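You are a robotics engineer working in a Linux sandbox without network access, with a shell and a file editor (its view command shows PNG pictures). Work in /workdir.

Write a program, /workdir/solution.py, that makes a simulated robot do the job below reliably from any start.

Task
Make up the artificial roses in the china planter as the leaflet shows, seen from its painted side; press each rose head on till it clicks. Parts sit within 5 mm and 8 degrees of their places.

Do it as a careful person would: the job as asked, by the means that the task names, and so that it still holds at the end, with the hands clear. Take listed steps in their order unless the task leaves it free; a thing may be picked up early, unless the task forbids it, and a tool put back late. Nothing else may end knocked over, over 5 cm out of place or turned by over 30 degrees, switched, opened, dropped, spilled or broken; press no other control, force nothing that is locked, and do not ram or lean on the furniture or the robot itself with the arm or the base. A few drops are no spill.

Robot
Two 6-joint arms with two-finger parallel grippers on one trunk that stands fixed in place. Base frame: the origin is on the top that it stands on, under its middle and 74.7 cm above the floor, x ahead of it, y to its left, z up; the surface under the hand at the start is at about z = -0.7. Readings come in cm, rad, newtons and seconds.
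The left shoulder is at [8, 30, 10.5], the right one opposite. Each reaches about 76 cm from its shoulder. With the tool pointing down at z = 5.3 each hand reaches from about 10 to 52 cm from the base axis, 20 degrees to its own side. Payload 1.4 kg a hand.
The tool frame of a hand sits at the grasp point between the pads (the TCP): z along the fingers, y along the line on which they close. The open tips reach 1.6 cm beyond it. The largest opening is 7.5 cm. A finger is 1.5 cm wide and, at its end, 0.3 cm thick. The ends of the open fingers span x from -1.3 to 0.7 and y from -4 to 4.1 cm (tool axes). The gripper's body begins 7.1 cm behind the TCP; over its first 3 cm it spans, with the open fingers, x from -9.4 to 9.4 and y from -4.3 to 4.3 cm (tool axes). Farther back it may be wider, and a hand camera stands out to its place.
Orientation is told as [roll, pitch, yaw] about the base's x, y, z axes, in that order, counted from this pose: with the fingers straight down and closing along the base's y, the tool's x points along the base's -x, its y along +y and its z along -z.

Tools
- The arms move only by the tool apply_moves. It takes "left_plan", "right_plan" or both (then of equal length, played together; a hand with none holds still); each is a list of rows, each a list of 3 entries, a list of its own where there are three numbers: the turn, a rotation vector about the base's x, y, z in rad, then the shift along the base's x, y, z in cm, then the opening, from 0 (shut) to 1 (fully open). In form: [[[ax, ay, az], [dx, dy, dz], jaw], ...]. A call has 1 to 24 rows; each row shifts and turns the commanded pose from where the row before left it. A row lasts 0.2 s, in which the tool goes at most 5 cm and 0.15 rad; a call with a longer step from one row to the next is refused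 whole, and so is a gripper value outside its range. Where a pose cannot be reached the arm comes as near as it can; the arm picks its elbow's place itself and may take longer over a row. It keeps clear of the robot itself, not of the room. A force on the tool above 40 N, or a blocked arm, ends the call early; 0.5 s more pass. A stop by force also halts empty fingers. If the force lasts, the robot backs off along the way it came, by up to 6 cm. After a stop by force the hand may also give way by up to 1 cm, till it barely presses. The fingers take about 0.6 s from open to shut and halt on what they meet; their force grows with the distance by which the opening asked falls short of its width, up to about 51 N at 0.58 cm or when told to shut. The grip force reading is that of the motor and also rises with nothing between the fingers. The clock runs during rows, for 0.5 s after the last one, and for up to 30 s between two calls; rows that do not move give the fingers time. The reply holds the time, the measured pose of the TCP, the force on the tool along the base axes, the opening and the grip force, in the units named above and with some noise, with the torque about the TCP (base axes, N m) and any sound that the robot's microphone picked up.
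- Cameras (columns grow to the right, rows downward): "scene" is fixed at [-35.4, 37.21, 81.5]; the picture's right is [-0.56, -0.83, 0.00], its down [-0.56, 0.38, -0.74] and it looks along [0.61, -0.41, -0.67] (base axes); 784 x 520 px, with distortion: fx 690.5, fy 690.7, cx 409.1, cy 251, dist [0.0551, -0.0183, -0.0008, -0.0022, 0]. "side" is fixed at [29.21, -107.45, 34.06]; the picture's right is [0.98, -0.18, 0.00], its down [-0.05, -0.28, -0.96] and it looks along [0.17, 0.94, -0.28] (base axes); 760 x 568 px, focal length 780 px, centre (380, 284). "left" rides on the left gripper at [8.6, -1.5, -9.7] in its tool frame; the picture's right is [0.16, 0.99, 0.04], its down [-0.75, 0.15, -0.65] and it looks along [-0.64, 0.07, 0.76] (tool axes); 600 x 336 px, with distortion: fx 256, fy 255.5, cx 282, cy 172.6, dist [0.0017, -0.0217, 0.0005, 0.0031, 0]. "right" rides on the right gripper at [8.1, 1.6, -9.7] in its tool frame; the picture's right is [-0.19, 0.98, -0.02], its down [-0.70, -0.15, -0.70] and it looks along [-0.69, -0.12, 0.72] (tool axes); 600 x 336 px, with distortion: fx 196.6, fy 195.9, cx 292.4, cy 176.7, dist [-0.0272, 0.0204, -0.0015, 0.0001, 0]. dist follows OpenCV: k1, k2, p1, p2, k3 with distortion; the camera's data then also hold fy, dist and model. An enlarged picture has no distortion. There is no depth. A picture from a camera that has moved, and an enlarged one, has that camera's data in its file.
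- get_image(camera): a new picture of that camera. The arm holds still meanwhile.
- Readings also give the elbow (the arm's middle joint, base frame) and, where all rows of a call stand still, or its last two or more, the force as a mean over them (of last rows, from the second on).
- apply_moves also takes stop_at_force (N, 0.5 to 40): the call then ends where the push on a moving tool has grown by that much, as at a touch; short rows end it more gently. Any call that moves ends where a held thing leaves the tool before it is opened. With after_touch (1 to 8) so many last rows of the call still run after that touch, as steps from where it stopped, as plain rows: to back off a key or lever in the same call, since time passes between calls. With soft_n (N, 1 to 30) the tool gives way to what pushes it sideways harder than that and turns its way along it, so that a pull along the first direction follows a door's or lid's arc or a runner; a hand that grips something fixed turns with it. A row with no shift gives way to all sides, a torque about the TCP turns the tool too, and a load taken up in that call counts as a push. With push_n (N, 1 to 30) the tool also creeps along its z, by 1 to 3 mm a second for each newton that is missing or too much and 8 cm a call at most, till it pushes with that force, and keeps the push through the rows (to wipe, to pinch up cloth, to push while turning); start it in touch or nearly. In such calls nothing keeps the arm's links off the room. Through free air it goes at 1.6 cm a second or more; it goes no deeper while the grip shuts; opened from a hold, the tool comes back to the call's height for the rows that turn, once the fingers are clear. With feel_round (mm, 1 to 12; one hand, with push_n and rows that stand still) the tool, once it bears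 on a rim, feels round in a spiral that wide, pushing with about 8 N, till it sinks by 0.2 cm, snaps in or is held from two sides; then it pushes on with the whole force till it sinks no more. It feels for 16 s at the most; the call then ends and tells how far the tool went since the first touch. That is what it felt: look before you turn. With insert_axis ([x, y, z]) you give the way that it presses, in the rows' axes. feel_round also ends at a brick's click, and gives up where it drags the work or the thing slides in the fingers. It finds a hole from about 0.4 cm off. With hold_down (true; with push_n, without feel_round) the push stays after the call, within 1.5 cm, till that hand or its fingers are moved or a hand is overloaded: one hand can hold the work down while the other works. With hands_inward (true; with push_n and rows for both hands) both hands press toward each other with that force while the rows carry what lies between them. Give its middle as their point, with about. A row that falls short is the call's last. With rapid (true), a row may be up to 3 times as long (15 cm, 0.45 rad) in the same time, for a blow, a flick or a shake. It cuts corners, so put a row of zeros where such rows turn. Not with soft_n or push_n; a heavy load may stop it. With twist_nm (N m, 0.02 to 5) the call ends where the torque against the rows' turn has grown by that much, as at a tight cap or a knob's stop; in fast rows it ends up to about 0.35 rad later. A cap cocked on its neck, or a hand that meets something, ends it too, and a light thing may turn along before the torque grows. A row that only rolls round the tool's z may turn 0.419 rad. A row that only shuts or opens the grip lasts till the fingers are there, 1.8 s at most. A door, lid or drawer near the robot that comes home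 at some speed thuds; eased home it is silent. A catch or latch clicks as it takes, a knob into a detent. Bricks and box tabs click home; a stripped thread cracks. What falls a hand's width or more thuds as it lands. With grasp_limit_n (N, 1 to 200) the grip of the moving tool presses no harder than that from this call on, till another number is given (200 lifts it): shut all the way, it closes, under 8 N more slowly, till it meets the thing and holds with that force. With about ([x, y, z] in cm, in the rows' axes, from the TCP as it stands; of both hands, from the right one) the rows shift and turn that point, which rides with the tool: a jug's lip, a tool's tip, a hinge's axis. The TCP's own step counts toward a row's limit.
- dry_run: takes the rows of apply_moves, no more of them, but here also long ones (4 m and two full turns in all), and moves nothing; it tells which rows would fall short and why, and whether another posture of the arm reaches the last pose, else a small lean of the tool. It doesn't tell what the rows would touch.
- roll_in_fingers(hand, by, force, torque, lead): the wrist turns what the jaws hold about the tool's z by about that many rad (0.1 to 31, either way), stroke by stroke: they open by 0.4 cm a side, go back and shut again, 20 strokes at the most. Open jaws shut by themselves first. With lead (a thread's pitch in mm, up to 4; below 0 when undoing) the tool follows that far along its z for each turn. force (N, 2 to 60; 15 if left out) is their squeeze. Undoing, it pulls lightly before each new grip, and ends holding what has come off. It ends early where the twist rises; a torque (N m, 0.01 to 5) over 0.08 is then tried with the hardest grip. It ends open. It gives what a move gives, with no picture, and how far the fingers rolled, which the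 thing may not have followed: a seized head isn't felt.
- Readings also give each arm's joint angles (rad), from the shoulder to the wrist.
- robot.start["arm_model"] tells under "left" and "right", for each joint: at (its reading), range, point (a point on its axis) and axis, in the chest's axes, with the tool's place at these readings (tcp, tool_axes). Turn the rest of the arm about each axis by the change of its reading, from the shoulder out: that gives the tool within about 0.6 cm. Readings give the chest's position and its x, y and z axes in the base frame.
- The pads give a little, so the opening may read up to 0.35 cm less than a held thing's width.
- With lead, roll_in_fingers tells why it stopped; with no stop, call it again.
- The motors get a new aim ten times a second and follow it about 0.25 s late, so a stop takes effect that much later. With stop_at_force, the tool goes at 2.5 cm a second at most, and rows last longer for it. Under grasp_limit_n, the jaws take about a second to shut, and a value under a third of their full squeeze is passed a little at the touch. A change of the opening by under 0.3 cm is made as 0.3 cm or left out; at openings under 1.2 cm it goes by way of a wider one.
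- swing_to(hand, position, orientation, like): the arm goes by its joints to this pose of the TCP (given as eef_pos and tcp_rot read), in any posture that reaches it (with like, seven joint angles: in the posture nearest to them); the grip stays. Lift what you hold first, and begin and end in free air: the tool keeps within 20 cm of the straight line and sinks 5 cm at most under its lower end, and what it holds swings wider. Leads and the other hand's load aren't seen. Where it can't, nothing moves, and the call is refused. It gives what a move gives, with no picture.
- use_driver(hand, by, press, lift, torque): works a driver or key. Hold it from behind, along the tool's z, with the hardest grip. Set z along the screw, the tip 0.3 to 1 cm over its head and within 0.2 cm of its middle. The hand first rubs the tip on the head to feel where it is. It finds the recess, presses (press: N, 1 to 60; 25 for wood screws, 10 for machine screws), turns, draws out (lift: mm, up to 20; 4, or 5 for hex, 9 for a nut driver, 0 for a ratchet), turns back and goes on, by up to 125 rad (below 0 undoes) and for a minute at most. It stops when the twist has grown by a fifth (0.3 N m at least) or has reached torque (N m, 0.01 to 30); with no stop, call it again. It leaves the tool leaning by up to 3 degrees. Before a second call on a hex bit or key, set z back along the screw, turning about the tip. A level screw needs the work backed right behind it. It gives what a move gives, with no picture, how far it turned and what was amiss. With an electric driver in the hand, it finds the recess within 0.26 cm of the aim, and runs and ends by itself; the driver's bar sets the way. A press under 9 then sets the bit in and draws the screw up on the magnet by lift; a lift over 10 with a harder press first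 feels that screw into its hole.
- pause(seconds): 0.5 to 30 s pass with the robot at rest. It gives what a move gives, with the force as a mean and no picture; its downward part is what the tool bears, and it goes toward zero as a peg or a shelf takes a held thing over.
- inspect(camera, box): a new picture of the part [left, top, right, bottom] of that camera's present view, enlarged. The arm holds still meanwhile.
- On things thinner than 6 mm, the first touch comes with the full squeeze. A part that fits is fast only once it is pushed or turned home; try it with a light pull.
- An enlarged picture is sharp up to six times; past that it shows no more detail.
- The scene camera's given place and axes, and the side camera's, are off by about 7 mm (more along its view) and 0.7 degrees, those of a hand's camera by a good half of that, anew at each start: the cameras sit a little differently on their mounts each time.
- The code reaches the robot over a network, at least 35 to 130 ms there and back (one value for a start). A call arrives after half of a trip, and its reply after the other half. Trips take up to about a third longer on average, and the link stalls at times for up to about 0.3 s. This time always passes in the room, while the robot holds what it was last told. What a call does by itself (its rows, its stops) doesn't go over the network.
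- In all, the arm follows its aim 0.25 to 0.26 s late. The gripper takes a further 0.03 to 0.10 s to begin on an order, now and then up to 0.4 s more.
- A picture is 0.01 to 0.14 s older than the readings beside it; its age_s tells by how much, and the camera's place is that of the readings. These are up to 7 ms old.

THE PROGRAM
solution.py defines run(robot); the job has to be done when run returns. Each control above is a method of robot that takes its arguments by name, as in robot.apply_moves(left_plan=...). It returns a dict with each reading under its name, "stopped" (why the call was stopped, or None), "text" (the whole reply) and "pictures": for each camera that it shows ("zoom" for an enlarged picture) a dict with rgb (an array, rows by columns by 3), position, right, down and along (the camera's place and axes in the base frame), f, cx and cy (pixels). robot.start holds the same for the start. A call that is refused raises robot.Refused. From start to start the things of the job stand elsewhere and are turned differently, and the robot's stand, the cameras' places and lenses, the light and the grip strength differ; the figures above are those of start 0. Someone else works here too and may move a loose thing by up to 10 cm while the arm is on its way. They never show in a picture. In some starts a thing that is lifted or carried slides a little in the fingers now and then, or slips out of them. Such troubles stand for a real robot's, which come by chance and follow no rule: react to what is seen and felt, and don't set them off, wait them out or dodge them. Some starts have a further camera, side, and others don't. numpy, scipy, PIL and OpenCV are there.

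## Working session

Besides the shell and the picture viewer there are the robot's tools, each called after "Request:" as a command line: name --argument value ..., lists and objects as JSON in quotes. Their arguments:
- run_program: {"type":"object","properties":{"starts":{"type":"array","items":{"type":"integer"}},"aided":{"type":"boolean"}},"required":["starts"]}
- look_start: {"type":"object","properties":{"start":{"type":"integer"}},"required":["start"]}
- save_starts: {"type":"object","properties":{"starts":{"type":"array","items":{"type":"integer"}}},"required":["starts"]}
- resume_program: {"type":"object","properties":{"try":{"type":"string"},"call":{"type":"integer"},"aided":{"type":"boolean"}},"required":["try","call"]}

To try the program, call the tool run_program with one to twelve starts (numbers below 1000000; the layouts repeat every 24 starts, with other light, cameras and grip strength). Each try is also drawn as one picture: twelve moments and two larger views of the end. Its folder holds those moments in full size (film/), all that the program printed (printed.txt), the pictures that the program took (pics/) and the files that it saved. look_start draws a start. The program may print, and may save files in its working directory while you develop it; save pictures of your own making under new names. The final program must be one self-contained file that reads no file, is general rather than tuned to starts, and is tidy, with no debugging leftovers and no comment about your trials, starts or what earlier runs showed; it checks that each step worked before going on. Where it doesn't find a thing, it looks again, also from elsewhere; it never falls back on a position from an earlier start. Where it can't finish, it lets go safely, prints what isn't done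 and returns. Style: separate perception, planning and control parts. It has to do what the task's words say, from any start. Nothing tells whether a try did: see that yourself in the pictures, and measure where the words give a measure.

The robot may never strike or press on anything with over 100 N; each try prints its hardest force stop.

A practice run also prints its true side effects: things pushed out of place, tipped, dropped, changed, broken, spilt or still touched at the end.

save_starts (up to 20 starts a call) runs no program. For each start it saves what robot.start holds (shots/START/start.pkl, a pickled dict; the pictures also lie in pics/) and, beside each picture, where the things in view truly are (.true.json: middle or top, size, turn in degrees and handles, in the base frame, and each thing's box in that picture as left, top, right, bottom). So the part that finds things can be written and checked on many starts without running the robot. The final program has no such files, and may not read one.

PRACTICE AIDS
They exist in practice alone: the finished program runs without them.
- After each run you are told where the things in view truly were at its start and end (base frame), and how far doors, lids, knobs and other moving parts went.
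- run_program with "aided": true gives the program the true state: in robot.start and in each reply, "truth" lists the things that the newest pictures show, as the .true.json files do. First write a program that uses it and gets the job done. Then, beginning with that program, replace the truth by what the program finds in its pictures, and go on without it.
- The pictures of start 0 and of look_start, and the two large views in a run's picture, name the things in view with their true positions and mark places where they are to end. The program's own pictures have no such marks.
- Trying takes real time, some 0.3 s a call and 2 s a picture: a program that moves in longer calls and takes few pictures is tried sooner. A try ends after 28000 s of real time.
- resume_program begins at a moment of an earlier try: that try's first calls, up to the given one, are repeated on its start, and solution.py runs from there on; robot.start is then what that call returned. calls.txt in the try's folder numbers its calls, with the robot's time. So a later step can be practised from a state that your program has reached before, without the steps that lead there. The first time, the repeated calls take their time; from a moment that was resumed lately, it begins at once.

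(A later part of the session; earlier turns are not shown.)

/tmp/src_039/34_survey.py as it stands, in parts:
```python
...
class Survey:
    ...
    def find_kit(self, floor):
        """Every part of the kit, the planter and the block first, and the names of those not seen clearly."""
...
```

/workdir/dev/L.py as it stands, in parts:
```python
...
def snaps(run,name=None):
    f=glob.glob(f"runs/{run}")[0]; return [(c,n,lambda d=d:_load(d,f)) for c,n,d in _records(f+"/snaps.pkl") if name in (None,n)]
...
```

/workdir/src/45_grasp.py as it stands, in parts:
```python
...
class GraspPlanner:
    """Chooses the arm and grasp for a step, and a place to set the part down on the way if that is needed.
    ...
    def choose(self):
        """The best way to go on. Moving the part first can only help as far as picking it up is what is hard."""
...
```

```bash
cd /workdir && grep -n "def first_hit" -A26 src/10_geom.py; python3 - <<'E'
exec(open('dev/L.py').read())
import tracemalloc
def note(*a): pass
print(cv2.imread(sorted(glob.glob('runs/042_start158/pics/*_zoom.png'))[50]).shape, len(glob.glob('runs/042_start158/pics/*_zoom.png')))
tracemalloc.start()
for c,n,get in snaps('042_start158'):
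    if n=='find_kit':
        a=get(); tracemalloc.reset_peak(); a[0].find_kit(*a[1:]); print(c,n,len(a[0].views),[x>>20 for x in tracemalloc.get_traced_memory()])
    if n=='fetch':
        job,step=get(); tracemalloc.reset_peak(); t=time.time(); GraspPlanner(job.station,step).choose(); print(c,step.part.name,[x>>20 for x in tracemalloc.get_traced_memory()],round(time.time()-t,1))
E
```

```text
(332, 600, 3) 262
104 find_kit 44 [71, 169]
224 block [72, 206] 0.3
259 long stem [73, 334] 1.0
300 medium stem [75, 406] 1.3
343 medium stem [76, 432] 0.7
379 short stem [73, 308] 0.5
416 short stem [75, 329] 0.6
454 leaf [76, 683] 1.8
492 leaf [77, 579] 0.9
521 leaf [78, 118] 0.1
560 leaf [79, 112] 0.1
596 yellow rose [80, 228] 0.2
632 pink rose [82, 220] 0.3
670 blue rose [83, 165] 0.2
725 white rose [84, 1197] 7.3
766 white rose [85, 1515] 8.8
824 red rose [86, 1144] 6.8
848 red rose [87, 167] 0.2
```

```bash
cd /workdir && cat src/25_leaflet.py | sed -n 1,125p; df -h /workdir | tail -1; du -sh runs
```

```text
# ---- The leaflet: sheet coordinates run from its top left corner, x to the right and y down ----

SHEET = np.array([43.7, 31.2])
SHEET_LEAN = math.radians(29.7)
SHEET_POINTS = grid(np.linspace(2, 41.7, 4), np.linspace(2, 29.2, 3), [0])
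SHEET_INK = ((1.6, 0.7, 23.0, 2.65, 0.5), (1.6, 6.5, 14.3, 10.6, 0.35), (16.7, 5.9, 27.0, 9.2, 0.8),
             (32.4, 9.2, 39.2, 10.2, 0.35), (4.2, 18.2, 11.5, 19.2, 0.35), (6.2, 14.9, 9.8, 16.8, 0.3),
             (18.0, 18.1, 25.6, 19.1, 0.35), (32.4, 18.4, 39.2, 19.4, 0.35), (6.5, 24.6, 9.3, 26.5, 0.75),
             (17.6, 26.6, 26.1, 27.9, 0.8), (17.3, 27.9, 26.5, 29.7, 0.35), (18.2, 22.7, 25.7, 26.6, 0.3),
             (29.7, 25.1, 42.0, 28.0, 0.65), (29.1, 21.6, 37.5, 22.5, 0.4), (1.2, 3.4, 1.8, 4.8, 0.5),
             (15.2, 3.4, 16.0, 4.8, 0.6), (29.1, 3.4, 29.9, 4.8, 0.6), (1.1, 12.6, 2.0, 14.0, 0.6),
             (15.2, 12.6, 16.0, 14.0, 0.6), (29.1, 12.6, 29.9, 14.0, 0.6), (1.1, 21.7, 1.9, 23.1, 0.5),
             (24.1, 12.6, 28.6, 13.8, 0.4), (38.1, 12.6, 42.5, 13.8, 0.4), (26.9, 3.8, 28.7, 4.4, 0.8))
SHEET_ROSES = grid(np.linspace(31.05, 40.6, 5), [26.55], [0])       # "from above", left to right
SHEET_DETAIL = 12                                                     # pixels a cm of a flattened sheet


def sheet_pose(centre, facing):
    """Pose of a sheet that is read by someone who looks toward the bearing facing."""
    R = rot_z(facing) @ rot_y(SHEET_LEAN) @ np.array([[0, 0, 1], [-1, 0, 0], [0, -1, 0]])
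    return pose(R, centre - R @ np.r_[SHEET / 2, 0])


def sheet_to_picture(view, sheet):
    return view.matrix @ (inverse(view.camera) @ sheet)[:3][:, [0, 1, 3]]


def sheet_raster(detail, margin=0.0):
    """Takes the pixels of a flattened sheet to sheet coordinates."""
    return np.array([[1 / detail, 0, -margin], [0, 1 / detail, -margin], [0, 0, 1]])


def flatten(image, homography, detail, margin=0.0):
    size = tuple(int(v) for v in (SHEET + 2 * margin) * detail)
    return cv2.warpPerspective(image, homography @ sheet_raster(detail, margin), size,
                               flags=cv2.WARP_INVERSE_MAP | cv2.INTER_LINEAR, borderMode=cv2.BORDER_REPLICATE)


def print_pattern(grey, fine, coarse):
    level = np.log(grey.astype(np.float32) + 40)
    return blur(level, fine) - blur(level, coarse)


def sheet_layout(detail):
    """A rough drawing of where the leaflet has ink."""
    drawing = np.full(((SHEET * 12).astype(int))[::-1], 200, np.float32)
    for left, top, right, bottom, ink in SHEET_INK:
        drawing[round(top * 12):round(bottom * 12), round(left * 12):round(right * 12)] = 200 * (1 - ink)
    return flatten(blur(drawing, 5 / detail), np.diag([12.0, 12.0, 1.0]), detail)


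def search_sheet(view, sheets, margin):
    """Slides the leaflet's layout over each of some planes. Gives the best score and its homography."""
    detail, grey = 2.5, blur(view.rgb.mean(2), max(0.5, view.f / 330))
    layout, best = print_pattern(sheet_layout(detail), 1, 5)[2:-2, 2:-2], (0.0, None)
    for sheet in sheets:
        homography = sheet_to_picture(view, sheet)
        flat = print_pattern(flatten(grey, homography, detail, margin), 1, 5)
        _, score, _, place = cv2.minMaxLoc(cv2.matchTemplate(flat, layout, cv2.TM_CCOEFF_NORMED))
        shift = (np.array(place) - 2) / detail - margin
        if score > best[0]:
            best = score, homography @ np.array([[1, 0, shift[0]], [0, 1, shift[1]], [0, 0, 1]])
    return best


def align_sheet(view, homography, model):
    """Bends a homography till the picture matches a model of the sheet, drawn at 4 pixels a cm."""
    grey, margin = blur(view.rgb.mean(2), max(0.5, view.f / 500)), 4.0
    for fine in (3.0, 1.2):
        flat = print_pattern(flatten(grey, homography, 4, margin), fine, 8)
        warp = np.float32([[1, 0, 4 * margin + 3], [0, 1, 4 * margin + 3], [0, 0, 1]])
        try:
            score, warp = cv2.findTransformECC(print_pattern(model, fine, 8)[3:-3, 3:-3], flat, warp,
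                                               cv2.MOTION_HOMOGRAPHY, (3, 40, 1e-4), None, 1)
        except cv2.error:
            return 0.0, homography
        homography = homography @ sheet_raster(4, margin) @ warp @ np.linalg.inv(sheet_raster(4, -0.75))
    return score, homography


def match_sheet(view, homography, reference):
    """Pairs of sheet coordinates and pixels, from patches of a flattened reference picture."""
    half, slack = 11, 5
    wanted = print_pattern(reference, 1.0, 5)
    corners = cv2.goodFeaturesToTrack(blur(reference, 1.3), 150, 0.03, 15, blockSize=9)[:, 0].astype(int)
    corners = corners[((corners >= half + slack) & (corners < np.array(wanted.shape[::-1]) - half - slack)).all(1)]
    for _ in range(2):
        flat, pairs = print_pattern(flatten(view.rgb.mean(2), homography, SHEET_DETAIL), 1.0, 5), []
        for x, y in corners:
            wide = half + slack
            score = cv2.matchTemplate(flat[y - wide:y + wide + 1, x - wide:x + wide + 1],
                                      wanted[y - half:y + half + 1, x - half:x + half + 1], cv2.TM_CCOEFF_NORMED)
            j, i = np.unravel_index(score.argmax(), score.shape)
            if score[j, i] > 0.88 and min(i, j) > 0 and max(i, j) < 2 * slack:
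                pairs.append([[x, y], [x + i - slack + peak_offset(*score[j, i - 1:i + 2]),
                                       y + j - slack + peak_offset(*score[j - 1:j + 2, i])]])
        if len(pairs) < 20:
            return None
        places, found = np.swapaxes(np.array(pairs, float) / SHEET_DETAIL, 0, 1)
        pixels = cv2.perspectiveTransform(found[None], homography)[0]
        homography, agree = cv2.findHomography(places, pixels, cv2.RANSAC, 0.8)
        if homography is None or agree.sum() < 18:
            return None
    return places[agree[:, 0] > 0], pixels[agree[:, 0] > 0]


def sheet_in_camera(view, places, pixels):
    """The sheet's pose in the camera's frame, and what is left of the pixels' errors."""
    points = np.c_[places, np.zeros(len(places))]
    _, turn, shift = cv2.solvePnP(points, np.ascontiguousarray(pixels), view.matrix, None)
    errors = cv2.projectPoints(points, turn, shift, view.matrix, None)[0][:, 0] - pixels
    return pose(rot_exp(turn.ravel()), shift.ravel()), errors.ravel()


def sheet_from_homography(view, homography):
    places = np.ascontiguousarray(SHEET_POINTS[:, :2])
    return view.camera @ sheet_in_camera(view, places, cv2.perspectiveTransform(places[None], homography)[0])[0]


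def true_sheet_poses(sightings):
    """Poses of the sheet in each camera, once the reference picture's own skew is taken out."""
    def solved(skew):
        warp = np.array([[1 + skew[0], skew[1], 0], [skew[1], 1 - skew[0], 0], [skew[2] / 50, skew[3] / 50, 1]])
/dev/vda        252G   14G   68G  17% /
12G	runs
```

```bash
cd /workdir && wc -l src/*.py && cat dev/build.py && cat dev/b.sh && grep -n "def comfort" -A42 src/45_grasp.py
```

```text
    27 src/00_head.py
   189 src/10_geom.py
    63 src/12_body.py
   175 src/15_kit.py
    76 src/20_view.py
   203 src/25_leaflet.py
    81 src/30_colour.py
   261 src/32_fit.py
   161 src/34_survey.py
   215 src/40_space.py
   391 src/45_grasp.py
   247 src/60_arm.py
   219 src/65_station.py
   242 src/70_inspect.py
   405 src/75_skills.py
  2955 total
import sys
open('/workdir/solution.py','w').write(''.join(open(f).read() for f in sys.argv[1:]))
#!/bin/sh
cd /workdir; python3 dev/build.py src/*.py dev/hook.py "$@" && python3 -m py_compile solution.py
196:def comfort(space, tools):
197-    """How well an arm gets through runs of tool poses: below CRAMPED barely, minus infinity not at all."""
198-    q, room = space.chain.solve(tools)
199-    room = room.min(-1)
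200-    merit, kept = np.full(room.shape, -np.inf), room > -0.035
201-    if kept.any():
202-        q, room = q[kept], room[kept]
203-        gap, under, _ = space.gaps(q.reshape(-1, 6))
204-        gap = np.minimum(gap, 5 * (under + 0.35)).reshape(len(q), -1).min(1)
205-        strain = 0.05 / np.maximum(room, 0.01) + 0.6 / np.maximum(gap + 0.2, 0.1)
206-        strain -= 100 * np.minimum(room, 0) + 40 * np.minimum(gap + 0.1, 0)
207-        strain += 0.15 * (q[:, -1, 4:] ** 2).sum(1) + 3 * np.maximum(np.abs(q[..., 4]).max(1) - 0.9, 0)
208-        strain += 1.5 * np.maximum(1.15 - q[:, -1, 2], 0)
209-        merit[kept] = np.where(gap > -0.5, CRAMPED * ((gap < 0.1) | (room < 0.035)) - strain, -np.inf)
210-    return merit
211-
212-
213-def pick_comfort(space, part, tools):
214-    """A rose may roll, and is best taken with the fingers closing on a level line."""
215-    handling = HANDLING[part.kind]
216-    run = [backed(tools, share * handling.hover) for share in (1, 0.5)] + [shifted(tools, handling.lift * UP), tools]
217-    return comfort(space, np.stack(run, -3)) - 4 * np.abs(tools[..., 2, 1]) * (part.kind == "rose")
218-
219-
220-def place_comfort(space, part, routes, grips):
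221-    """The hand's camera should see where the part goes in, and a rose's route has to leave the wrist room to press."""
222-    tools = routes @ grips
223-    away = [backed(tools[..., -1:, :, :], share * HANDLING[part.kind].hover) for share in (0.4, 0.8)]
224-    merit = comfort(space, np.concatenate([*away, tools], -3))
225-    sight = np.linspace(routes[:, 1, :3, 3], (tools[..., 1, :, :] @ space.mount)[..., :3, 3], 14)[2:]
226-    merit -= 1.5 * np.clip(1.2 - space.distance(sight).min(0), 0, 1.2)
227-    merit -= routes[0, 0, 2, 3] - routes[:, 0, 2, 3]
228-    if part.kind == "rose":
229-        q = space.chain.solve(tools[..., -1, :, :])[0]
230-        links = space.chain.links(q)
231-        lever = np.cross(links[3][..., :3, 1], links[-1][..., :3, 3] - links[3][..., :3, 3])[..., 2]
232-        pressed = q[..., 3] - lever * HARDEST_PRESS / 100 / JOINT_STIFFNESS[3]
233-        merit -= 8 * np.maximum(pressed - space.chain.high[3], 0)
234-    return merit
235-
236-
237-class Grasp:
238-    """An arm and the tool's pose in the part's frame.
```

```bash
cd /workdir && cat src/40_space.py
```

```text
# =============================================================================================
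# Planning
# =============================================================================================

FINGER_COUNT = 2 * len(FINGER_BALLS)
LINK_COUNT = len(UPPER_ARM_BALLS) + len(FOREARM_BALLS)
JOINT_LEVER = np.array([45.0, 40.0, 35.0, 25.0, 20.0, 14.0])     # cm that the hand travels for a rad
TRAVEL_MARGIN = 2.5


class Space:
    """The room that one arm has: solids, a floor, the rest of the robot, and what the hand carries."""

    def __init__(self, arm, solids, floor, others, opening, load=None):
        self.chain, self.mount, self.floor, self.others = arm.chain, arm.mount, floor, others
        self.opening, self.load = opening, np.zeros((0, 4)) if load is None else load
        frames = inverse(np.array([place for place, _, _ in solids]))
        self.axes = np.float32(frames[:, :3, :3].transpose(2, 1, 0).reshape(3, -1))
        self.origins = np.float32(frames[:, :3, 3].T.ravel())
        self.halves = np.float32([half for _, half, _ in solids]).T.ravel()
        self.radii = np.float32([radius for _, _, radius in solids])

    def distance(self, points):
        """Distance from points to the nearest solid."""
        beyond = np.abs(np.float32(points.reshape(-1, 3)) @ self.axes + self.origins) - self.halves
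        beyond = np.maximum(beyond, 0).reshape(len(beyond), 3, -1) ** 2
        return (np.sqrt(beyond[:, 0] + beyond[:, 1] + beyond[:, 2]) - self.radii).min(1).reshape(points.shape[:-1])

    def gaps(self, q):
        """For each posture: the gap round the arm, that under its fingers, and that round its load."""
        links = self.chain.links(q)
        centres, radii = arm_balls(links, self.opening, self.mount)
        gap, height = self.distance(centres) - radii, centres[..., 2] - radii - self.floor
        height[:, :len(UPPER_ARM_BALLS)] = gap[:, :2] = np.inf
        gap = np.minimum(gap, self.robot_gap(centres, radii, LINK_COUNT))
        arm = np.minimum(gap.min(1), height[:, :-FINGER_COUNT].min(1) - BOARD_HEIGHT)
        load = np.full(len(q), np.inf)
        if len(self.load):
            points, radii = apply(links[-1], self.load[:, :3]), self.load[:, 3]
            both = np.concatenate([centres[:, :LINK_COUNT], points], 1)
            own = self.robot_gap(both, np.r_[np.zeros(LINK_COUNT), radii], LINK_COUNT)[:, LINK_COUNT:]
            above = points[..., 2] - self.floor - BOARD_HEIGHT
            load = np.minimum(np.minimum(self.distance(points), above) - radii, own).min(1)
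        return arm, height[:, -FINGER_COUNT:].min(1), load

    def robot_gap(self, centres, radii, first):
        """Gap to the mast and the other arm and, from ball number first on, to this arm's foot and upper arm."""
        out, up = length(centres[..., :2]), centres[..., 2]
        gap = np.min([np.hypot(np.maximum(out - radius, 0), np.maximum(up - top, 0)) for radius, top in MAST], axis=0)
        if len(self.others):
            apart = cdist(centres.reshape(-1, 3), self.others[:, :3]) - self.others[:, 3] - 1.0
            gap = np.minimum(gap, apart.min(1).reshape(gap.shape))
        hand = centres[:, first:]
        foot = length(np.maximum(np.abs(hand - self.chain.foot * [1, 1, 0]) - [2.2, 9.0, 3.5], 0)) - 3.0
        shoulder, bone = centres[:, :1], centres[:, len(UPPER_ARM_BALLS) - 1, None] - centres[:, :1]
        along = np.clip(((hand - shoulder) * bone).sum(-1, keepdims=True) / UPPER_ARM ** 2, 0, 1)
        gap[:, first:] = np.minimum(gap[:, first:], np.minimum(foot, length(hand - shoulder - along * bone) - 4.6))
        return gap - radii

    def clearance(self, q):
        arm, under, load = self.gaps(np.atleast_2d(q))
        return np.min([arm, under - BOARD_HEIGHT, load], axis=0)


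def travel(a, b):
    return length((a - b) * JOINT_LEVER)


def plan_path(space, start, goal):
    """Joint waypoints from start to goal that keep clear, or None. The margin tapers off at tight ends."""
    ends = np.array([start, goal])
    tools, tight = space.chain.forward(ends), np.minimum(space.clearance(ends), TRAVEL_MARGIN)

    def fits(q):
        away = np.stack([travel(q, start), travel(q, goal)], 1)
        needed = np.minimum((tight - 0.25 + 0.13 * np.maximum(away - 2, 0)).min(1), TRAVEL_MARGIN)
        return (space.clearance(q) >= needed) & (space.chain.is_usual(q, -0.05) | (away.min(1) < 5))

    def passes(a, b):
        q = np.linspace(a, b, 3 + int(travel(a, b) / 1.5))
        return fits(q[2::5]).all() and fits(q).all()

    if passes(start, goal):
        return [goal]
    nodes, verdicts = ends, {}
    for count in (12, 40, 120):
        shifts = RANDOM.normal([0, 0, 7], [5, 5, 5], (count, 2, 3)) * RANDOM.uniform(0.3, 1.5, (count, 2, 1))
        raised = space.chain.solve(shifted(tools, shifts))[0].reshape(-1, 6)
        between = start + RANDOM.uniform(-0.1, 1.1, (2 * count, 1)) * (goal - start)
        between += RANDOM.normal([0, -0.45, 0, 0, 0, 0], [0.15, 0.35, 0.3, 0.3, 0.2, 0.2], between.shape)
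        fresh = np.clip(np.vstack([raised, between]), space.chain.low + 0.1, space.chain.high - 0.06)
        fresh = fresh[space.chain.is_usual(fresh, 0.05)]
        nodes = np.vstack([nodes, fresh[fits(fresh)]])
        costs = travel(nodes[:, None], nodes[None]) + 10.0
        for (i, j), good in verdicts.items():
            costs[i, j] = costs[j, i] = costs[i, j] * good
        for _ in range(100 + 2 * count):
            before, route = dijkstra(costs, indices=0, return_predecessors=True)[1], [1]
            if before[1] < 0:
                break
            while route[0] != 0:
                route.insert(0, before[route[0]])
            for i, j in zip(route, route[1:]):
                if (i, j) not in verdicts:
                    verdicts[i, j] = passes(nodes[i], nodes[j])
                if not verdicts[i, j]:
                    costs[i, j] = costs[j, i] = 0
                    break
            else:
                return list(nodes[route[1:]])
    return None


def postures_facing(arm, eyes, points, opening, share=1.0, sway=0.45):
    """Random postures with the camera at the eyes and the points in its picture, clear of the fingers."""
    toward = points.mean(0) - eyes
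    count, axis = len(eyes), arm.mount[:3, 2]
    tilt = np.arctan2(length(toward[:, :2]), -toward[:, 2]) - math.atan2(-axis[0], axis[2])
    R = tool_rotation(bearing(toward) + RANDOM.normal(0, sway, count), tilt + RANDOM.uniform(-0.25, 0.6, count))
    R = R @ rot_z(RANDOM.normal(0, 0.6 * sway, count))
    tools = pose(R, eyes - R @ arm.mount[:3, 3])
    q, room = arm.chain.solve(tools)
    kept = np.flatnonzero((room > 0.08) & (np.abs(q[:, 4]) < 1.0))
    local = apply(inverse(tools[kept]), points).reshape(-1, 3)
    lens = View(arm.lens, arm.mount, None, PALM_BALLS, finger_wedges(np.eye(4), opening))
    kept = kept[lens.shows(local, 12).reshape(len(kept), len(points)).mean(1) >= share]
    return kept, q[kept]


def plan_calibration(space, arm, sheet, count):
    """Postures that show the leaflet and tell the most about the arm's errors, in a short tour."""
    points = apply(sheet, SHEET_POINTS)
    eyes = RANDOM.uniform([5, -15, space.floor + 3], [45, 50, 60], (6000, 3)) * [1, SIDE[arm.hand], 1]
    eyes = eyes[angle_between(points.mean(0) - eyes, sheet[:3, 2]) < 0.95]
    q = postures_facing(arm, eyes, points, space.opening, 0.75, 0.8)[1][:600]
    q = q[space.clearance(q) > TRAVEL_MARGIN]
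    effects = []
    for posture in q:
        links = arm.chain.links(posture)
        camera = links[-1] @ arm.mount
        R, lever = camera[:3, :3], points.mean(0) - camera[:3, 3]
        mount = np.block([[np.cross(R.T, lever).T * 0.007, R * 0.4], [R * 0.007, np.zeros((3, 3))]])
        effect = np.c_[jacobian(links, points.mean(0)) * 0.03, mount, np.diag([1, 1, 1, 0.02, 0.02, 0.02])]
        effects.append(effect / np.repeat([0.08, 0.002], 3)[:, None])
    effects, known, chosen = np.array(effects), np.eye(18), []
    for _ in range(min(count, len(q))):
        gain = np.linalg.slogdet(np.eye(6) + effects @ np.linalg.inv(known) @ effects.transpose(0, 2, 1))[1]
        gain[chosen] = -1
        chosen.append(int(gain.argmax()))
        known = known + effects[chosen[-1]].T @ effects[chosen[-1]]
    return tour(arm.joints, q[chosen])


def tour(start, postures):
    left, order = list(postures), [start]
    while left:
        order.append(left.pop(int(np.argmin(travel(np.array(left), order[-1])))))
    return order[1:]


def plan_survey(spaces, arms, cells, wedges, count):
    """High postures for both arms from which every cell is seen well, from several sides."""
    options = []
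    for arm, space in zip(arms, spaces):
        q = RANDOM.uniform([-1.9, -1.0, 0.6, 0.2, -0.7, -1.9], [1.9, 0.7, 2.0, 1.45, 0.7, 1.9], (900, 6))
        tools = arm.chain.forward(q)
        cameras = tools @ arm.mount
        good = ((cameras[:, 2, 2] < -0.3) & (cameras[:, 2, 3] < space.floor + 26) & (np.abs(tools[:, :2, 3]) < 58).all(1)
                & arm.chain.is_usual(q, 0.08))
        good[good] = space.clearance(q[good]) > TRAVEL_MARGIN
        for posture, tool, camera in zip(q[good], tools[good], cameras[good]):
            palm = np.c_[apply(tool, PALM_BALLS[:, :3]), PALM_BALLS[:, 3]]
            view = View(arm.lens, camera, None, np.vstack([STAND_BALLS, palm]), finger_wedges(tool, space.opening))
            rays = cells - view.eye
            worth = view.shows(cells, 10, wedges) * np.clip(1.7 - length(rays) / 55, 0, 1) * -unit(rays)[:, 2]
            options.append((arm, posture, worth, unit(rays)))
    covered, chosen = np.zeros(len(cells)), []
    novelty = np.array([worth for _, _, worth, _ in options])
    for _ in range(count):
        best = int((np.exp(-covered) - np.exp(-covered - novelty)).sum(1).argmax())
        covered, chosen = covered + novelty[best], chosen + [options[best]]
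        for row, (_, _, _, rays) in zip(novelty, options):
            row *= np.where(options[best][2] > 0.2, np.clip(length(rays - options[best][3]) / 0.4, 0.2, 1), 1)
    return [tour(arm.joints, [posture for owner, posture, _, _ in chosen if owner is arm]) for arm in arms]


def plan_watch(space, arm, points, screens, things, beside, elevation):
    """A posture from which the arm's camera sees the points, from another side than the eyes beside do.

    elevation is the range of angles at which it may look down. Screens and things must not stand in
    front of the points, and things had better not stand behind them. Gives the posture's merit too.
    """
    middle, count = points.mean(0), 12000
    up, away = RANDOM.uniform(*elevation, count), RANDOM.uniform(11 + length(points - middle).max(), 65, count)
    rays = heading(RANDOM.uniform(-math.pi, math.pi, count)) * np.cos(up)[:, None] + np.sin(up)[:, None] * UP
    eyes, merit = middle + rays * away[:, None], -np.maximum(away - 22, 0) / 50
    if len(beside):
        apart = np.min([np.abs(np.sin(bearing(rays) - bearing(eye - middle))) for eye in beside], axis=0)
        merit += 2.0 * np.sqrt(np.minimum(apart, 0.9))
    kept, q = postures_facing(arm, eyes, points, space.opening)
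    merit = merit[kept] - travel(q, arm.joints) / 400
    order = np.argsort(-merit)[:500]
    order = order[space.clearance(q[order]) > TRAVEL_MARGIN] if len(order) else order
    if not len(order):
        return -np.inf, None
    eyes = np.repeat(eyes[kept[order]], len(points), axis=0)
    lines = np.tile(points, (len(order), 1)) - eyes
    thing = first_hit(eyes, unit(lines), None, things)
    screen = first_hit(eyes, unit(lines), np.vstack([space.others[:-FINGER_COUNT], STAND_BALLS]), screens)
    hidden = (np.minimum(thing, screen) < length(lines) - 0.3).reshape(len(order), -1).mean(1)
    merit = merit[order] - 2.5 * hidden - np.isfinite(thing).reshape(len(order), -1).mean(1)
    best = np.argmax(merit - 99 * (hidden > 0.7))
    return (merit[best], q[order[best]]) if hidden[best] <= 0.7 else (-np.inf, None)
```

```bash
cd /workdir && cat src/45_grasp.py | sed -n 1,195p; sed -n 236,400p src/45_grasp.py
```

```text
# ---- Grasps, and the routes by which the parts go into their places ----

class Handling:
    """How a kind of part is handled.

    The fingers open by play beyond its width, and hold it when they close to between least and most. The hand
    comes in from hover cm behind, and lifts the part by lift. The part looks the same after any of its spins.
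    """

    def __init__(self, width, least, most, play, force, hover, lift, spins):
        self.width, self.least, self.most, self.play = width, least, most, play
        self.force, self.hover, self.lift = force, hover, lift
        self.spins = pose(rot_z(np.linspace(0, 2 * math.pi, spins, endpoint=False)))


HANDLING = {"block": Handling(5.1, 4.0, 5.8, play=2.0, force=40, hover=4.5, lift=4.0, spins=2),
            "stem": Handling(0.66, 0.12, 1.35, play=1.9, force=20, hover=6.0, lift=4.5, spins=24),
            "leaf": Handling(1.27, 0.4, 1.95, play=1.3, force=4, hover=4.0, lift=4.0, spins=2),
            "rose": Handling(4.7, 0.6, 5.4, play=1.6, force=20, hover=4.5, lift=4.0, spins=24)}
HARDEST_PRESS, LIGHT_GRIP = 32.0, 3.0
APPROACHES = 2.5, 1.1   # heights over its base at which a part is first looked at: as a rule, and at long reach
CRAMPED = -15.0         # merit of a grasp that is only a last resort
RELEASE = 0.65          # share of their play that the fingers open to let go


def opening_for(part, share=1.0):
    handling = HANDLING[part.kind]
    return min(handling.width * part.scale + share * handling.play, FULL_OPENING)


def grasp_styles(part):
    """Ways to hold a part: the tool's poses in its frame, their merits, and which are fit to assemble it with."""
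    if part.kind == "block":
        styles = grid(np.arange(-0.45, 0.56, 0.1), [0], [0], np.linspace(-4, 4, 5), [BLOCK[2] - 0.35], [0])
        tilt, turn, lean, x, z, depth = styles.T
        merit = -np.abs(tilt - 0.15) - 0.25 * np.abs(x)
    elif part.kind == "leaf":
        tilts = np.arange(-0.3, 0.71, 0.1)
        styles = np.vstack([grid(tilts, np.linspace(-0.6, 0.6, 7), [0], [0], [1.25], [0.9]),
                            grid(tilts[5:], [-1.45, -1.15, -0.85, 0.85, 1.15, 1.45], [0], [0], [1.7], [0.9]),
                            grid(tilts[2::2], [-0.5, 0, 0.5], [-0.55, -0.3, 0.3, 0.55], [0], [1.15, 1.5], [0.9])])
        tilt, turn, lean, x, z, depth = styles.T
        merit = -np.abs(tilt - 0.45) - np.minimum(3 * turn ** 4, 1.2) - 2.6 * z * np.abs(lean)
    elif part.kind == "rose":
        styles = grid(np.r_[np.arange(-0.45, 0.85, 0.075), 1.0, 1.2, 1.4, 1.6, 1.8], [0], [0], [0], [2.15], [0.5])
        tilt, turn, lean, x, z, depth = styles.T
        merit = -3 * np.abs(tilt - 0.6)
    else:
        height = STEM_HEIGHT[part.name]
        levels = np.arange(8.0, min(height - 1.1, 14.5), 1.2)
        styles = np.vstack([grid(np.arange(0.1, 1.15, 0.13), [0], [0], [0], levels, [0.4]),
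                            grid([1.1, 1.25, 1.4], [0], [0], [0], levels, [1.3])])
        styles = styles[(height - styles[:, 4]) * part.scale * np.cos(styles[:, 0]) < 6.0]
        tilt, turn, lean, x, z, depth = styles.T
        merit = -0.15 * np.clip(z * part.scale + 14 * tilt - 18, 0, 4) - 0.4 * np.abs(tilt - 0.45) - (depth > 1)
    return styled_tools(part, styles), merit, (lean == 0) & (np.abs(turn) < 0.7) & ((tilt < 0.9) | (part.kind == "stem"))


def passing_styles(part):
    """The tool's poses for a hand that holds a part out by its foot, and for the hand that takes it over."""
    if part.kind == "stem":
        styles = (grid(np.outer([1, -1], np.arange(1.1, 2.2, 0.2)).ravel(), [0], [0], [0], [1.5, 3.0], [1.3]),
                  grid([0.3, 0.5, 0.7], [0], [0], [0], [STEM_HEIGHT[part.name] / 2 + 3.5], [0.4]))
    elif part.kind == "leaf":
        styles = (grid(np.arange(-0.3, 0.7, 0.15), [0], [math.pi], [0], [-0.15], [0.9]),
                  grid([0.1, 0.25], [0], [0], [0], [1.8], [0.9]))
    else:
        styles = (grid(np.arange(-0.3, 0.7, 0.15), [0], [math.pi], [0], [0.3], [0.9]),
                  grid([0.3, 0.45, 0.6], [0], [0], [0], [2.15], [0.5]))
    return [styled_tools(part, each) for each in styles]


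def styled_tools(part, styles):
    """Tool poses from rows of tilt, turn, lean, the pinched point's x and z, and its depth beyond the TCP."""
    tilt, turn, lean, x, z, depth = styles.T
    R = rot_x(lean) @ tool_rotation(turn, tilt)
    return pose(R, part.scale * np.c_[x, 0 * x, z] - depth[:, None] * R[:, :, 2])


def backed(tool, distance):
    return tool @ pose(position=(0, 0, -distance))


def block_routes(planter):
    """The block dips a corner into the planter, feels for the end wall and levels out, then for the side wall."""
    steps = np.array([[0.1, 0.3, 1.2, 0.6, 3.0], [0.1, 0.3, 1.2, 0.6, -0.7], [0.1, 0.3, -0.5, 0.6, -0.9],
                      [0.0, 0.3, -0.7, 0.6, -1.0], [0.0, 0.3, -0.2, -0.2, -1.0], [0.0, 0.0, 0.0, -0.6, -1.3],
                      [0.0, 0.0, 0.0, -0.3, -2.4], [0.0, 0.0, 0.0, 0.0, -3.6]])
    pitch, roll, short_x, short_y, height = steps.T
    routes = []
    for end, side in grid([1, -1], [1, -1]):
        corner = planter.scale * BLOCK / 2 * [end, side, 0] + 0.7 * UP
        R = rot_y(end * pitch) @ rot_x(-side * roll)
        places = corner + np.c_[-end * short_x, -side * short_y, height + planter.scale * PLANTER[2]]
        routes += [planter.pose @ pose(R, places - R @ corner) @ spin for spin in HANDLING["block"].spins]
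    return np.array(routes)


class Step:
    """One part going into or onto its base, at a place along the planter."""

    DEPTHS = {"block": PLANTER[2] - PLANTER_FLOOR, "stem": BLOCK[2], "leaf": COLLAR_DEPTH + 0.15,
              "rose": SOCKET_DEPTH}

    def __init__(self, part, base, planter, along=0.0):
        self.part, self.base, self.planter, self.along = part, base, planter, along
        self.clicked = self.done = False

    @property
    def depth(self):
        return self.DEPTHS[self.part.kind] * self.part.scale

    @property
    def mouth(self):
        """Where the part's foot meets the base."""
        if self.part.kind != "stem":
            return self.base.top
        holes = self.base.at(grid(HOLES, [0], [BLOCK[2]]))
        return holes[length(holes - self.planter.at((self.along, 0, 0))).argmin()]

    @property
    def pivot(self):
        """The point about which a stem that is the base rocks in its hole."""
        return self.base.at(UP * BLOCK[2] / 2)

    @property
    def upright(self):
        return rot_z(bearing(self.planter.pose[:3, 0]) + math.pi / 2 * (self.part.kind == "leaf"))

    @property
    def seat(self):
        return pose(rot_between(UP, self.base.axis) @ self.upright, self.mouth - self.depth * self.base.axis)

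    @property
    def sunk(self):
        """How far the part's foot is below the mouth."""
        return (self.mouth - self.part.foot) @ self.base.axis

    @property
    def offset(self):
        """How far the part's foot is beside the line along which it goes in."""
        return length(self.mouth - self.sunk * self.base.axis - self.part.foot)

    @property
    def twist(self):
        if self.part.kind not in ("block", "leaf"):
            return 0.0
        return wrap(bearing(self.upright.T @ self.part.pose[:3, 0]), math.pi)

    @property
    def engaged(self):
        return self.offset < 0.9 and -0.2 < self.sunk < self.depth + 1 and self.part.axis[2] > 0.9

    @property
    def seated(self):
        return (self.engaged and self.sunk > self.depth - 0.45 and abs(self.twist) < 0.085
                and (self.clicked or self.part.kind != "rose"))

    def lined_up(self, depth):
        """The pose nearest to the part's own in which it is in line with its base, its foot at that depth."""
        R = rot_z(-self.twist) @ self.part.pose[:3, :3]
        return pose(rot_between(R[:, 2], self.base.axis) @ R, self.mouth - depth * self.base.axis)

    def routes(self):
        """Each way to the seat, as a run of the part's poses."""
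        if self.part.kind == "block":
            return block_routes(self.base)
        seats = (self.seat @ HANDLING[self.part.kind].spins)[:, None]
        return np.vstack([shifted(seats, np.outer([self.depth + over, self.depth, 0], self.base.axis))
                          for over in APPROACHES])

    def preview(self):
        """A stand-in for the part where it will be in the end."""
        height = PLANTER_FLOOR
        if self.base.kind == "stem":
            height += STEM_HEIGHT[self.base.name] - self.DEPTHS[self.part.kind]
        return Part(self.part.name, pose(self.upright, self.planter.at((self.along, 0, height))), self.part.scale)


def plan_steps(parts, colours):
    """The leaflet's steps. The planter's x axis runs from left to right as seen from its painted side."""
    planter, block, *loose = parts

    def take(name):
        return loose.pop([part.name for part in loose].index(name))

    stems = [take(name) for name in STEM_ROW]
    return ([Step(block, planter, planter)]
            + [Step(stems[k], block, planter, HOLES[k]) for k in (2, 1, 3, 0, 4)]
            + [Step(take("leaf"), stems[k], planter, HOLES[k]) for k in (1, 3, 2)]
            + [Step(take(colours[k] + " rose"), stems[k], planter, HOLES[k]) for k in (0, 4, 1, 3, 2)])



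class Grasp:
    """An arm and the tool's pose in the part's frame.

    With a spot, the part is only to be moved there; a taker is the grasp that takes it over at that spot.
    """

    def __init__(self, merit=-np.inf, arm=None, tool=None, spot=None, taker=None):
        self.merit, self.arm, self.tool, self.spot, self.taker = merit, arm, tool, spot, taker


class GraspPlanner:
    """Chooses the arm and grasp for a step, and a place to set the part down on the way if that is needed.

    coming are parts that will stand in the planter by the time that the step is taken.
    """

    def __init__(self, station, step, coming=()):
        self.station, self.step, self.part, self.coming = station, step, step.part, coming
        self.spins, without = HANDLING[step.part.kind].spins, [step.part, step.base] if step.engaged else [step.part]
        self.grips, self.merit, self.proper = grasp_styles(step.part)
        self.now, self.then = ({arm: station.space(arm, opening_for(step.part), without, True, extra)
                                for arm in station.arms} for extra in ((), coming))
        for space in (*self.now.values(), *self.then.values()):
            space.floor = min(station.floor, self.part.at(self.part.shape.corners)[:, 2].min() + 0.1)

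    def placing(self, arm, grips):
        """The merit of each grip for putting the part in its place."""
        step, routes = self.step, self.step.routes()
        if self.coming:
            routes = step.preview().pose @ inverse(step.seat) @ routes
        space = self.station.space(arm, opening_for(self.part, RELEASE), [self.part, step.base], True,
                                   [part for part in self.coming if length((part.foot - routes[0, -1, :3, 3])[:2]) > 1])
        return place_comfort(space, self.part, routes, grips[:, None, None]).max(1)

    def onward(self):
        """For each arm, the merit of each style of grasp for assembling the part."""
        merits = {arm: np.where(self.proper, self.merit, -np.inf) for arm in self.station.arms}
        for arm, merit in merits.items():
            merit[self.proper] += self.placing(arm, self.grips[self.proper])
        return merits

    def reach(self, arm, places, count):
        """For each place of the part, the best of the count best styles there: total merit and tool pose."""
        styles = np.argsort(-self.onward[arm])[:count]
        grasps = (self.spins @ self.grips[styles, None]).reshape(-1, 4, 4)
        totals = pick_comfort(self.then[arm], self.part, places[:, None] @ grasps)
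        totals += np.repeat(self.onward[arm][styles], len(self.spins))
        return totals.max(1), grasps[totals.argmax(1)]

    def shut_in(self):
        """Whether no hand will get at the part by then."""
        tools = self.part.pose @ self.spins @ self.grips[:, None]
        return max(pick_comfort(space, self.part, tools).max() for space in self.then.values()) < -1.8

    def direct(self):
        """The best grasp for taking the part straight to its seat."""
        plans = [(*self.reach(arm, self.part.pose[None], 99), arm) for arm in self.station.arms]
        merit, tool, arm = max(plans, key=lambda plan: plan[0][0])
        return Grasp(merit[0], arm, tool[0])

    def free_spots(self, rest, count):
        """Poses in which the part, turned by rest, could be left on the table, and a merit for those known to be bare."""
        station, part = self.station, self.part
        points = np.vstack([RANDOM.uniform([12, -45, 0], [55, 45, 0], (count, 3)), *station.bare_spots * 8])
        spots = pose(rot_z(RANDOM.uniform(-math.pi, math.pi, len(points))), points * [1, 1, 0] + station.floor * UP)
        lowest = np.r_[rest[:2, 2] * part.shape.bulk[0], (part.shape.corners @ rest[2]).min() - 0.5 * (part.kind == "stem")]
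        spots, balls = spots @ pose(rest, -part.scale * lowest), part.balls()
        gap = (self.then[station.arms[0]].distance(apply(spots, balls[:, :3])) - balls[:, 3]).min(1)
        free = (gap > 2.0) & within(station.table, points, 8.0)
        return spots[free], 0.5 * (np.arange(len(points)) >= count)[free] - 0.5

    def parking(self, arm, tool):
        """The best spot for leaving the part with that grip on it: flat if the hand can, else at a slant."""
        flats = (np.array(FLAT_POSES[self.part.kind])[:, None] @ self.spins[:, :3, :3]).reshape(-1, 3, 3)
        flat = flats[(flats @ tool[:3, 2])[:, 2].argmin()]
        best = -np.inf, None
        for slant in (0.0, 0.3, 0.6, 0.9):
            spots, merit = self.free_spots(rot_exp(slant * rot_log(rot_between(flat @ tool[:3, 2], -UP))) @ flat, 400)
            merit += pick_comfort(self.now[arm], self.part, spots @ tool) - 10 * slant
            if merit.max() >= best[0]:
                best = merit.max(), spots[merit.argmax()]
        return best[1]

    def detour(self):
        """The best grasp for moving the part to a spot from which it can be taken to its seat."""
        spots, worth = self.free_spots(FLAT_POSES[self.part.kind][0], 260)
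        worth += np.max([self.reach(arm, spots, max(24 // len(self.spins), 2))[0] for arm in self.now], axis=0)
        order, best = np.argsort(-worth)[:60], Grasp()
        for arm, space in self.now.items():
            grasps = self.spins @ self.grips[:, None]
            picks = pick_comfort(space, self.part, self.part.pose @ grasps) + 0.5 * self.merit[:, None]
            for style in np.argsort(-picks.max(1))[:5]:
                downs = pick_comfort(space, self.part, spots[order, None] @ grasps[style]).max(1)
                totals = worth[order] + picks[style].max() + 0.5 * downs - 0.4
                if totals.max() > best.merit:
                    best = Grasp(totals.max(), arm, grasps[style, picks[style].argmax()], spots[order[totals.argmax()]])
        return best

    def handover(self, giver):
        """The best grasp for holding the part out to the other hand, which can then turn it upright."""
        part, taker = self.part, self.station.other(giver)
        gives, takes = passing_styles(part)
        gives = (self.spins @ gives[:, None]).reshape(-1, 4, 4)
        picks = pick_comfort(self.now[giver], part, part.pose @ gives)
        give, spins = gives[picks.argmax()], self.spins[::max(len(self.spins) // 6, 1)]
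        onward = np.repeat(np.maximum(self.placing(taker, takes), -5.0), len(spins))
        takes = (spins @ takes[:, None]).reshape(-1, 4, 4)
        spots = pose(Rotation.random(3000, RANDOM).as_matrix(), RANDOM.uniform([20, -15, 22], [45, 15, 36], (3000, 3)))
        offers = picks.max() + pick_comfort(self.now[giver], part, spots @ give)
        offers[self.now[giver].distance(spots[:, :3, 3]) < 2 * part.shape.bulk[0] + 7] -= 5
        order = np.argsort(-offers)[:400]
        totals = offers[order, None] + pick_comfort(self.now[taker], part, spots[order, None] @ takes) + onward
        best = Grasp()
        for k in np.argsort(-totals.max(1))[:60]:
            spot, style = spots[order[k]], totals[k].argmax()
            giver.reserved = [giver.chain.solve(spot @ give)[0]]
            space = self.station.space(taker, opening_for(part), [part], True)
            merit = offers[order[k]] + onward[style] + pick_comfort(space, part, (spot @ takes[style])[None])[0]
            if merit > best.merit:
                best = Grasp(merit, giver, give, spot, Grasp(onward[style], taker, takes[style]))
        giver.reserved = []
        return best

    def rescue(self, arm):
        """The best grasp for just getting the part away from where it lies, even if that brushes other loose parts."""
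        station, part = self.station, self.part
        loose = [other for other in station.parts[2:] if is_lying(other, station.floor)]
        grasps = (self.spins @ np.vstack([self.grips, passing_styles(part)[0]])[:, None]).reshape(-1, 4, 4)
        clear, brushing = (pick_comfort(space, part, part.pose @ grasps)
                           for space in (self.now[arm], station.space(arm, opening_for(part), [part, *loose], True)))
        picks = np.maximum(clear, brushing + CRAMPED)
        return Grasp(CRAMPED + picks.max(), arm, grasps[picks.argmax()], self.parking(arm, grasps[picks.argmax()]))

    def turning(self, angle):
        """The best grasp for turning the part about its axis where it is."""
        grasps = (self.spins @ self.grips[:, None]).reshape(-1, 4, 4)
        tools = self.part.pose @ pose(rot_z(np.linspace(0, angle, 4)))[:, None] @ grasps
        merits = {arm: pick_comfort(space, self.part, tools).min(0) for arm, space in self.now.items()}
        arm = max(merits, key=lambda arm: merits[arm].max())
        return Grasp(merits[arm].max(), arm, grasps[merits[arm].argmax()])

    def choose(self):
        """The best way to go on. Moving the part first can only help as far as picking it up is what is hard."""
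        grasps, kind = [self.direct()], self.part.kind
        placing = max(merit.max() for merit in self.onward.values())
        if not self.step.engaged:
            if grasps[0].merit < min(placing - 1.2, -2.3) and kind != "stem":
                grasps.append(self.detour())
            if all(grasp.merit < placing + CRAMPED for grasp in grasps) and kind != "block":
                ways = [self.handover, self.rescue] if is_lying(self.part, self.station.floor) else [self.handover]
                for grasp in [way(arm) for way in ways for arm in self.station.arms]:
                    grasp.merit += placing
                    grasps.append(grasp)
        return max(grasps, key=lambda grasp: grasp.merit)
```

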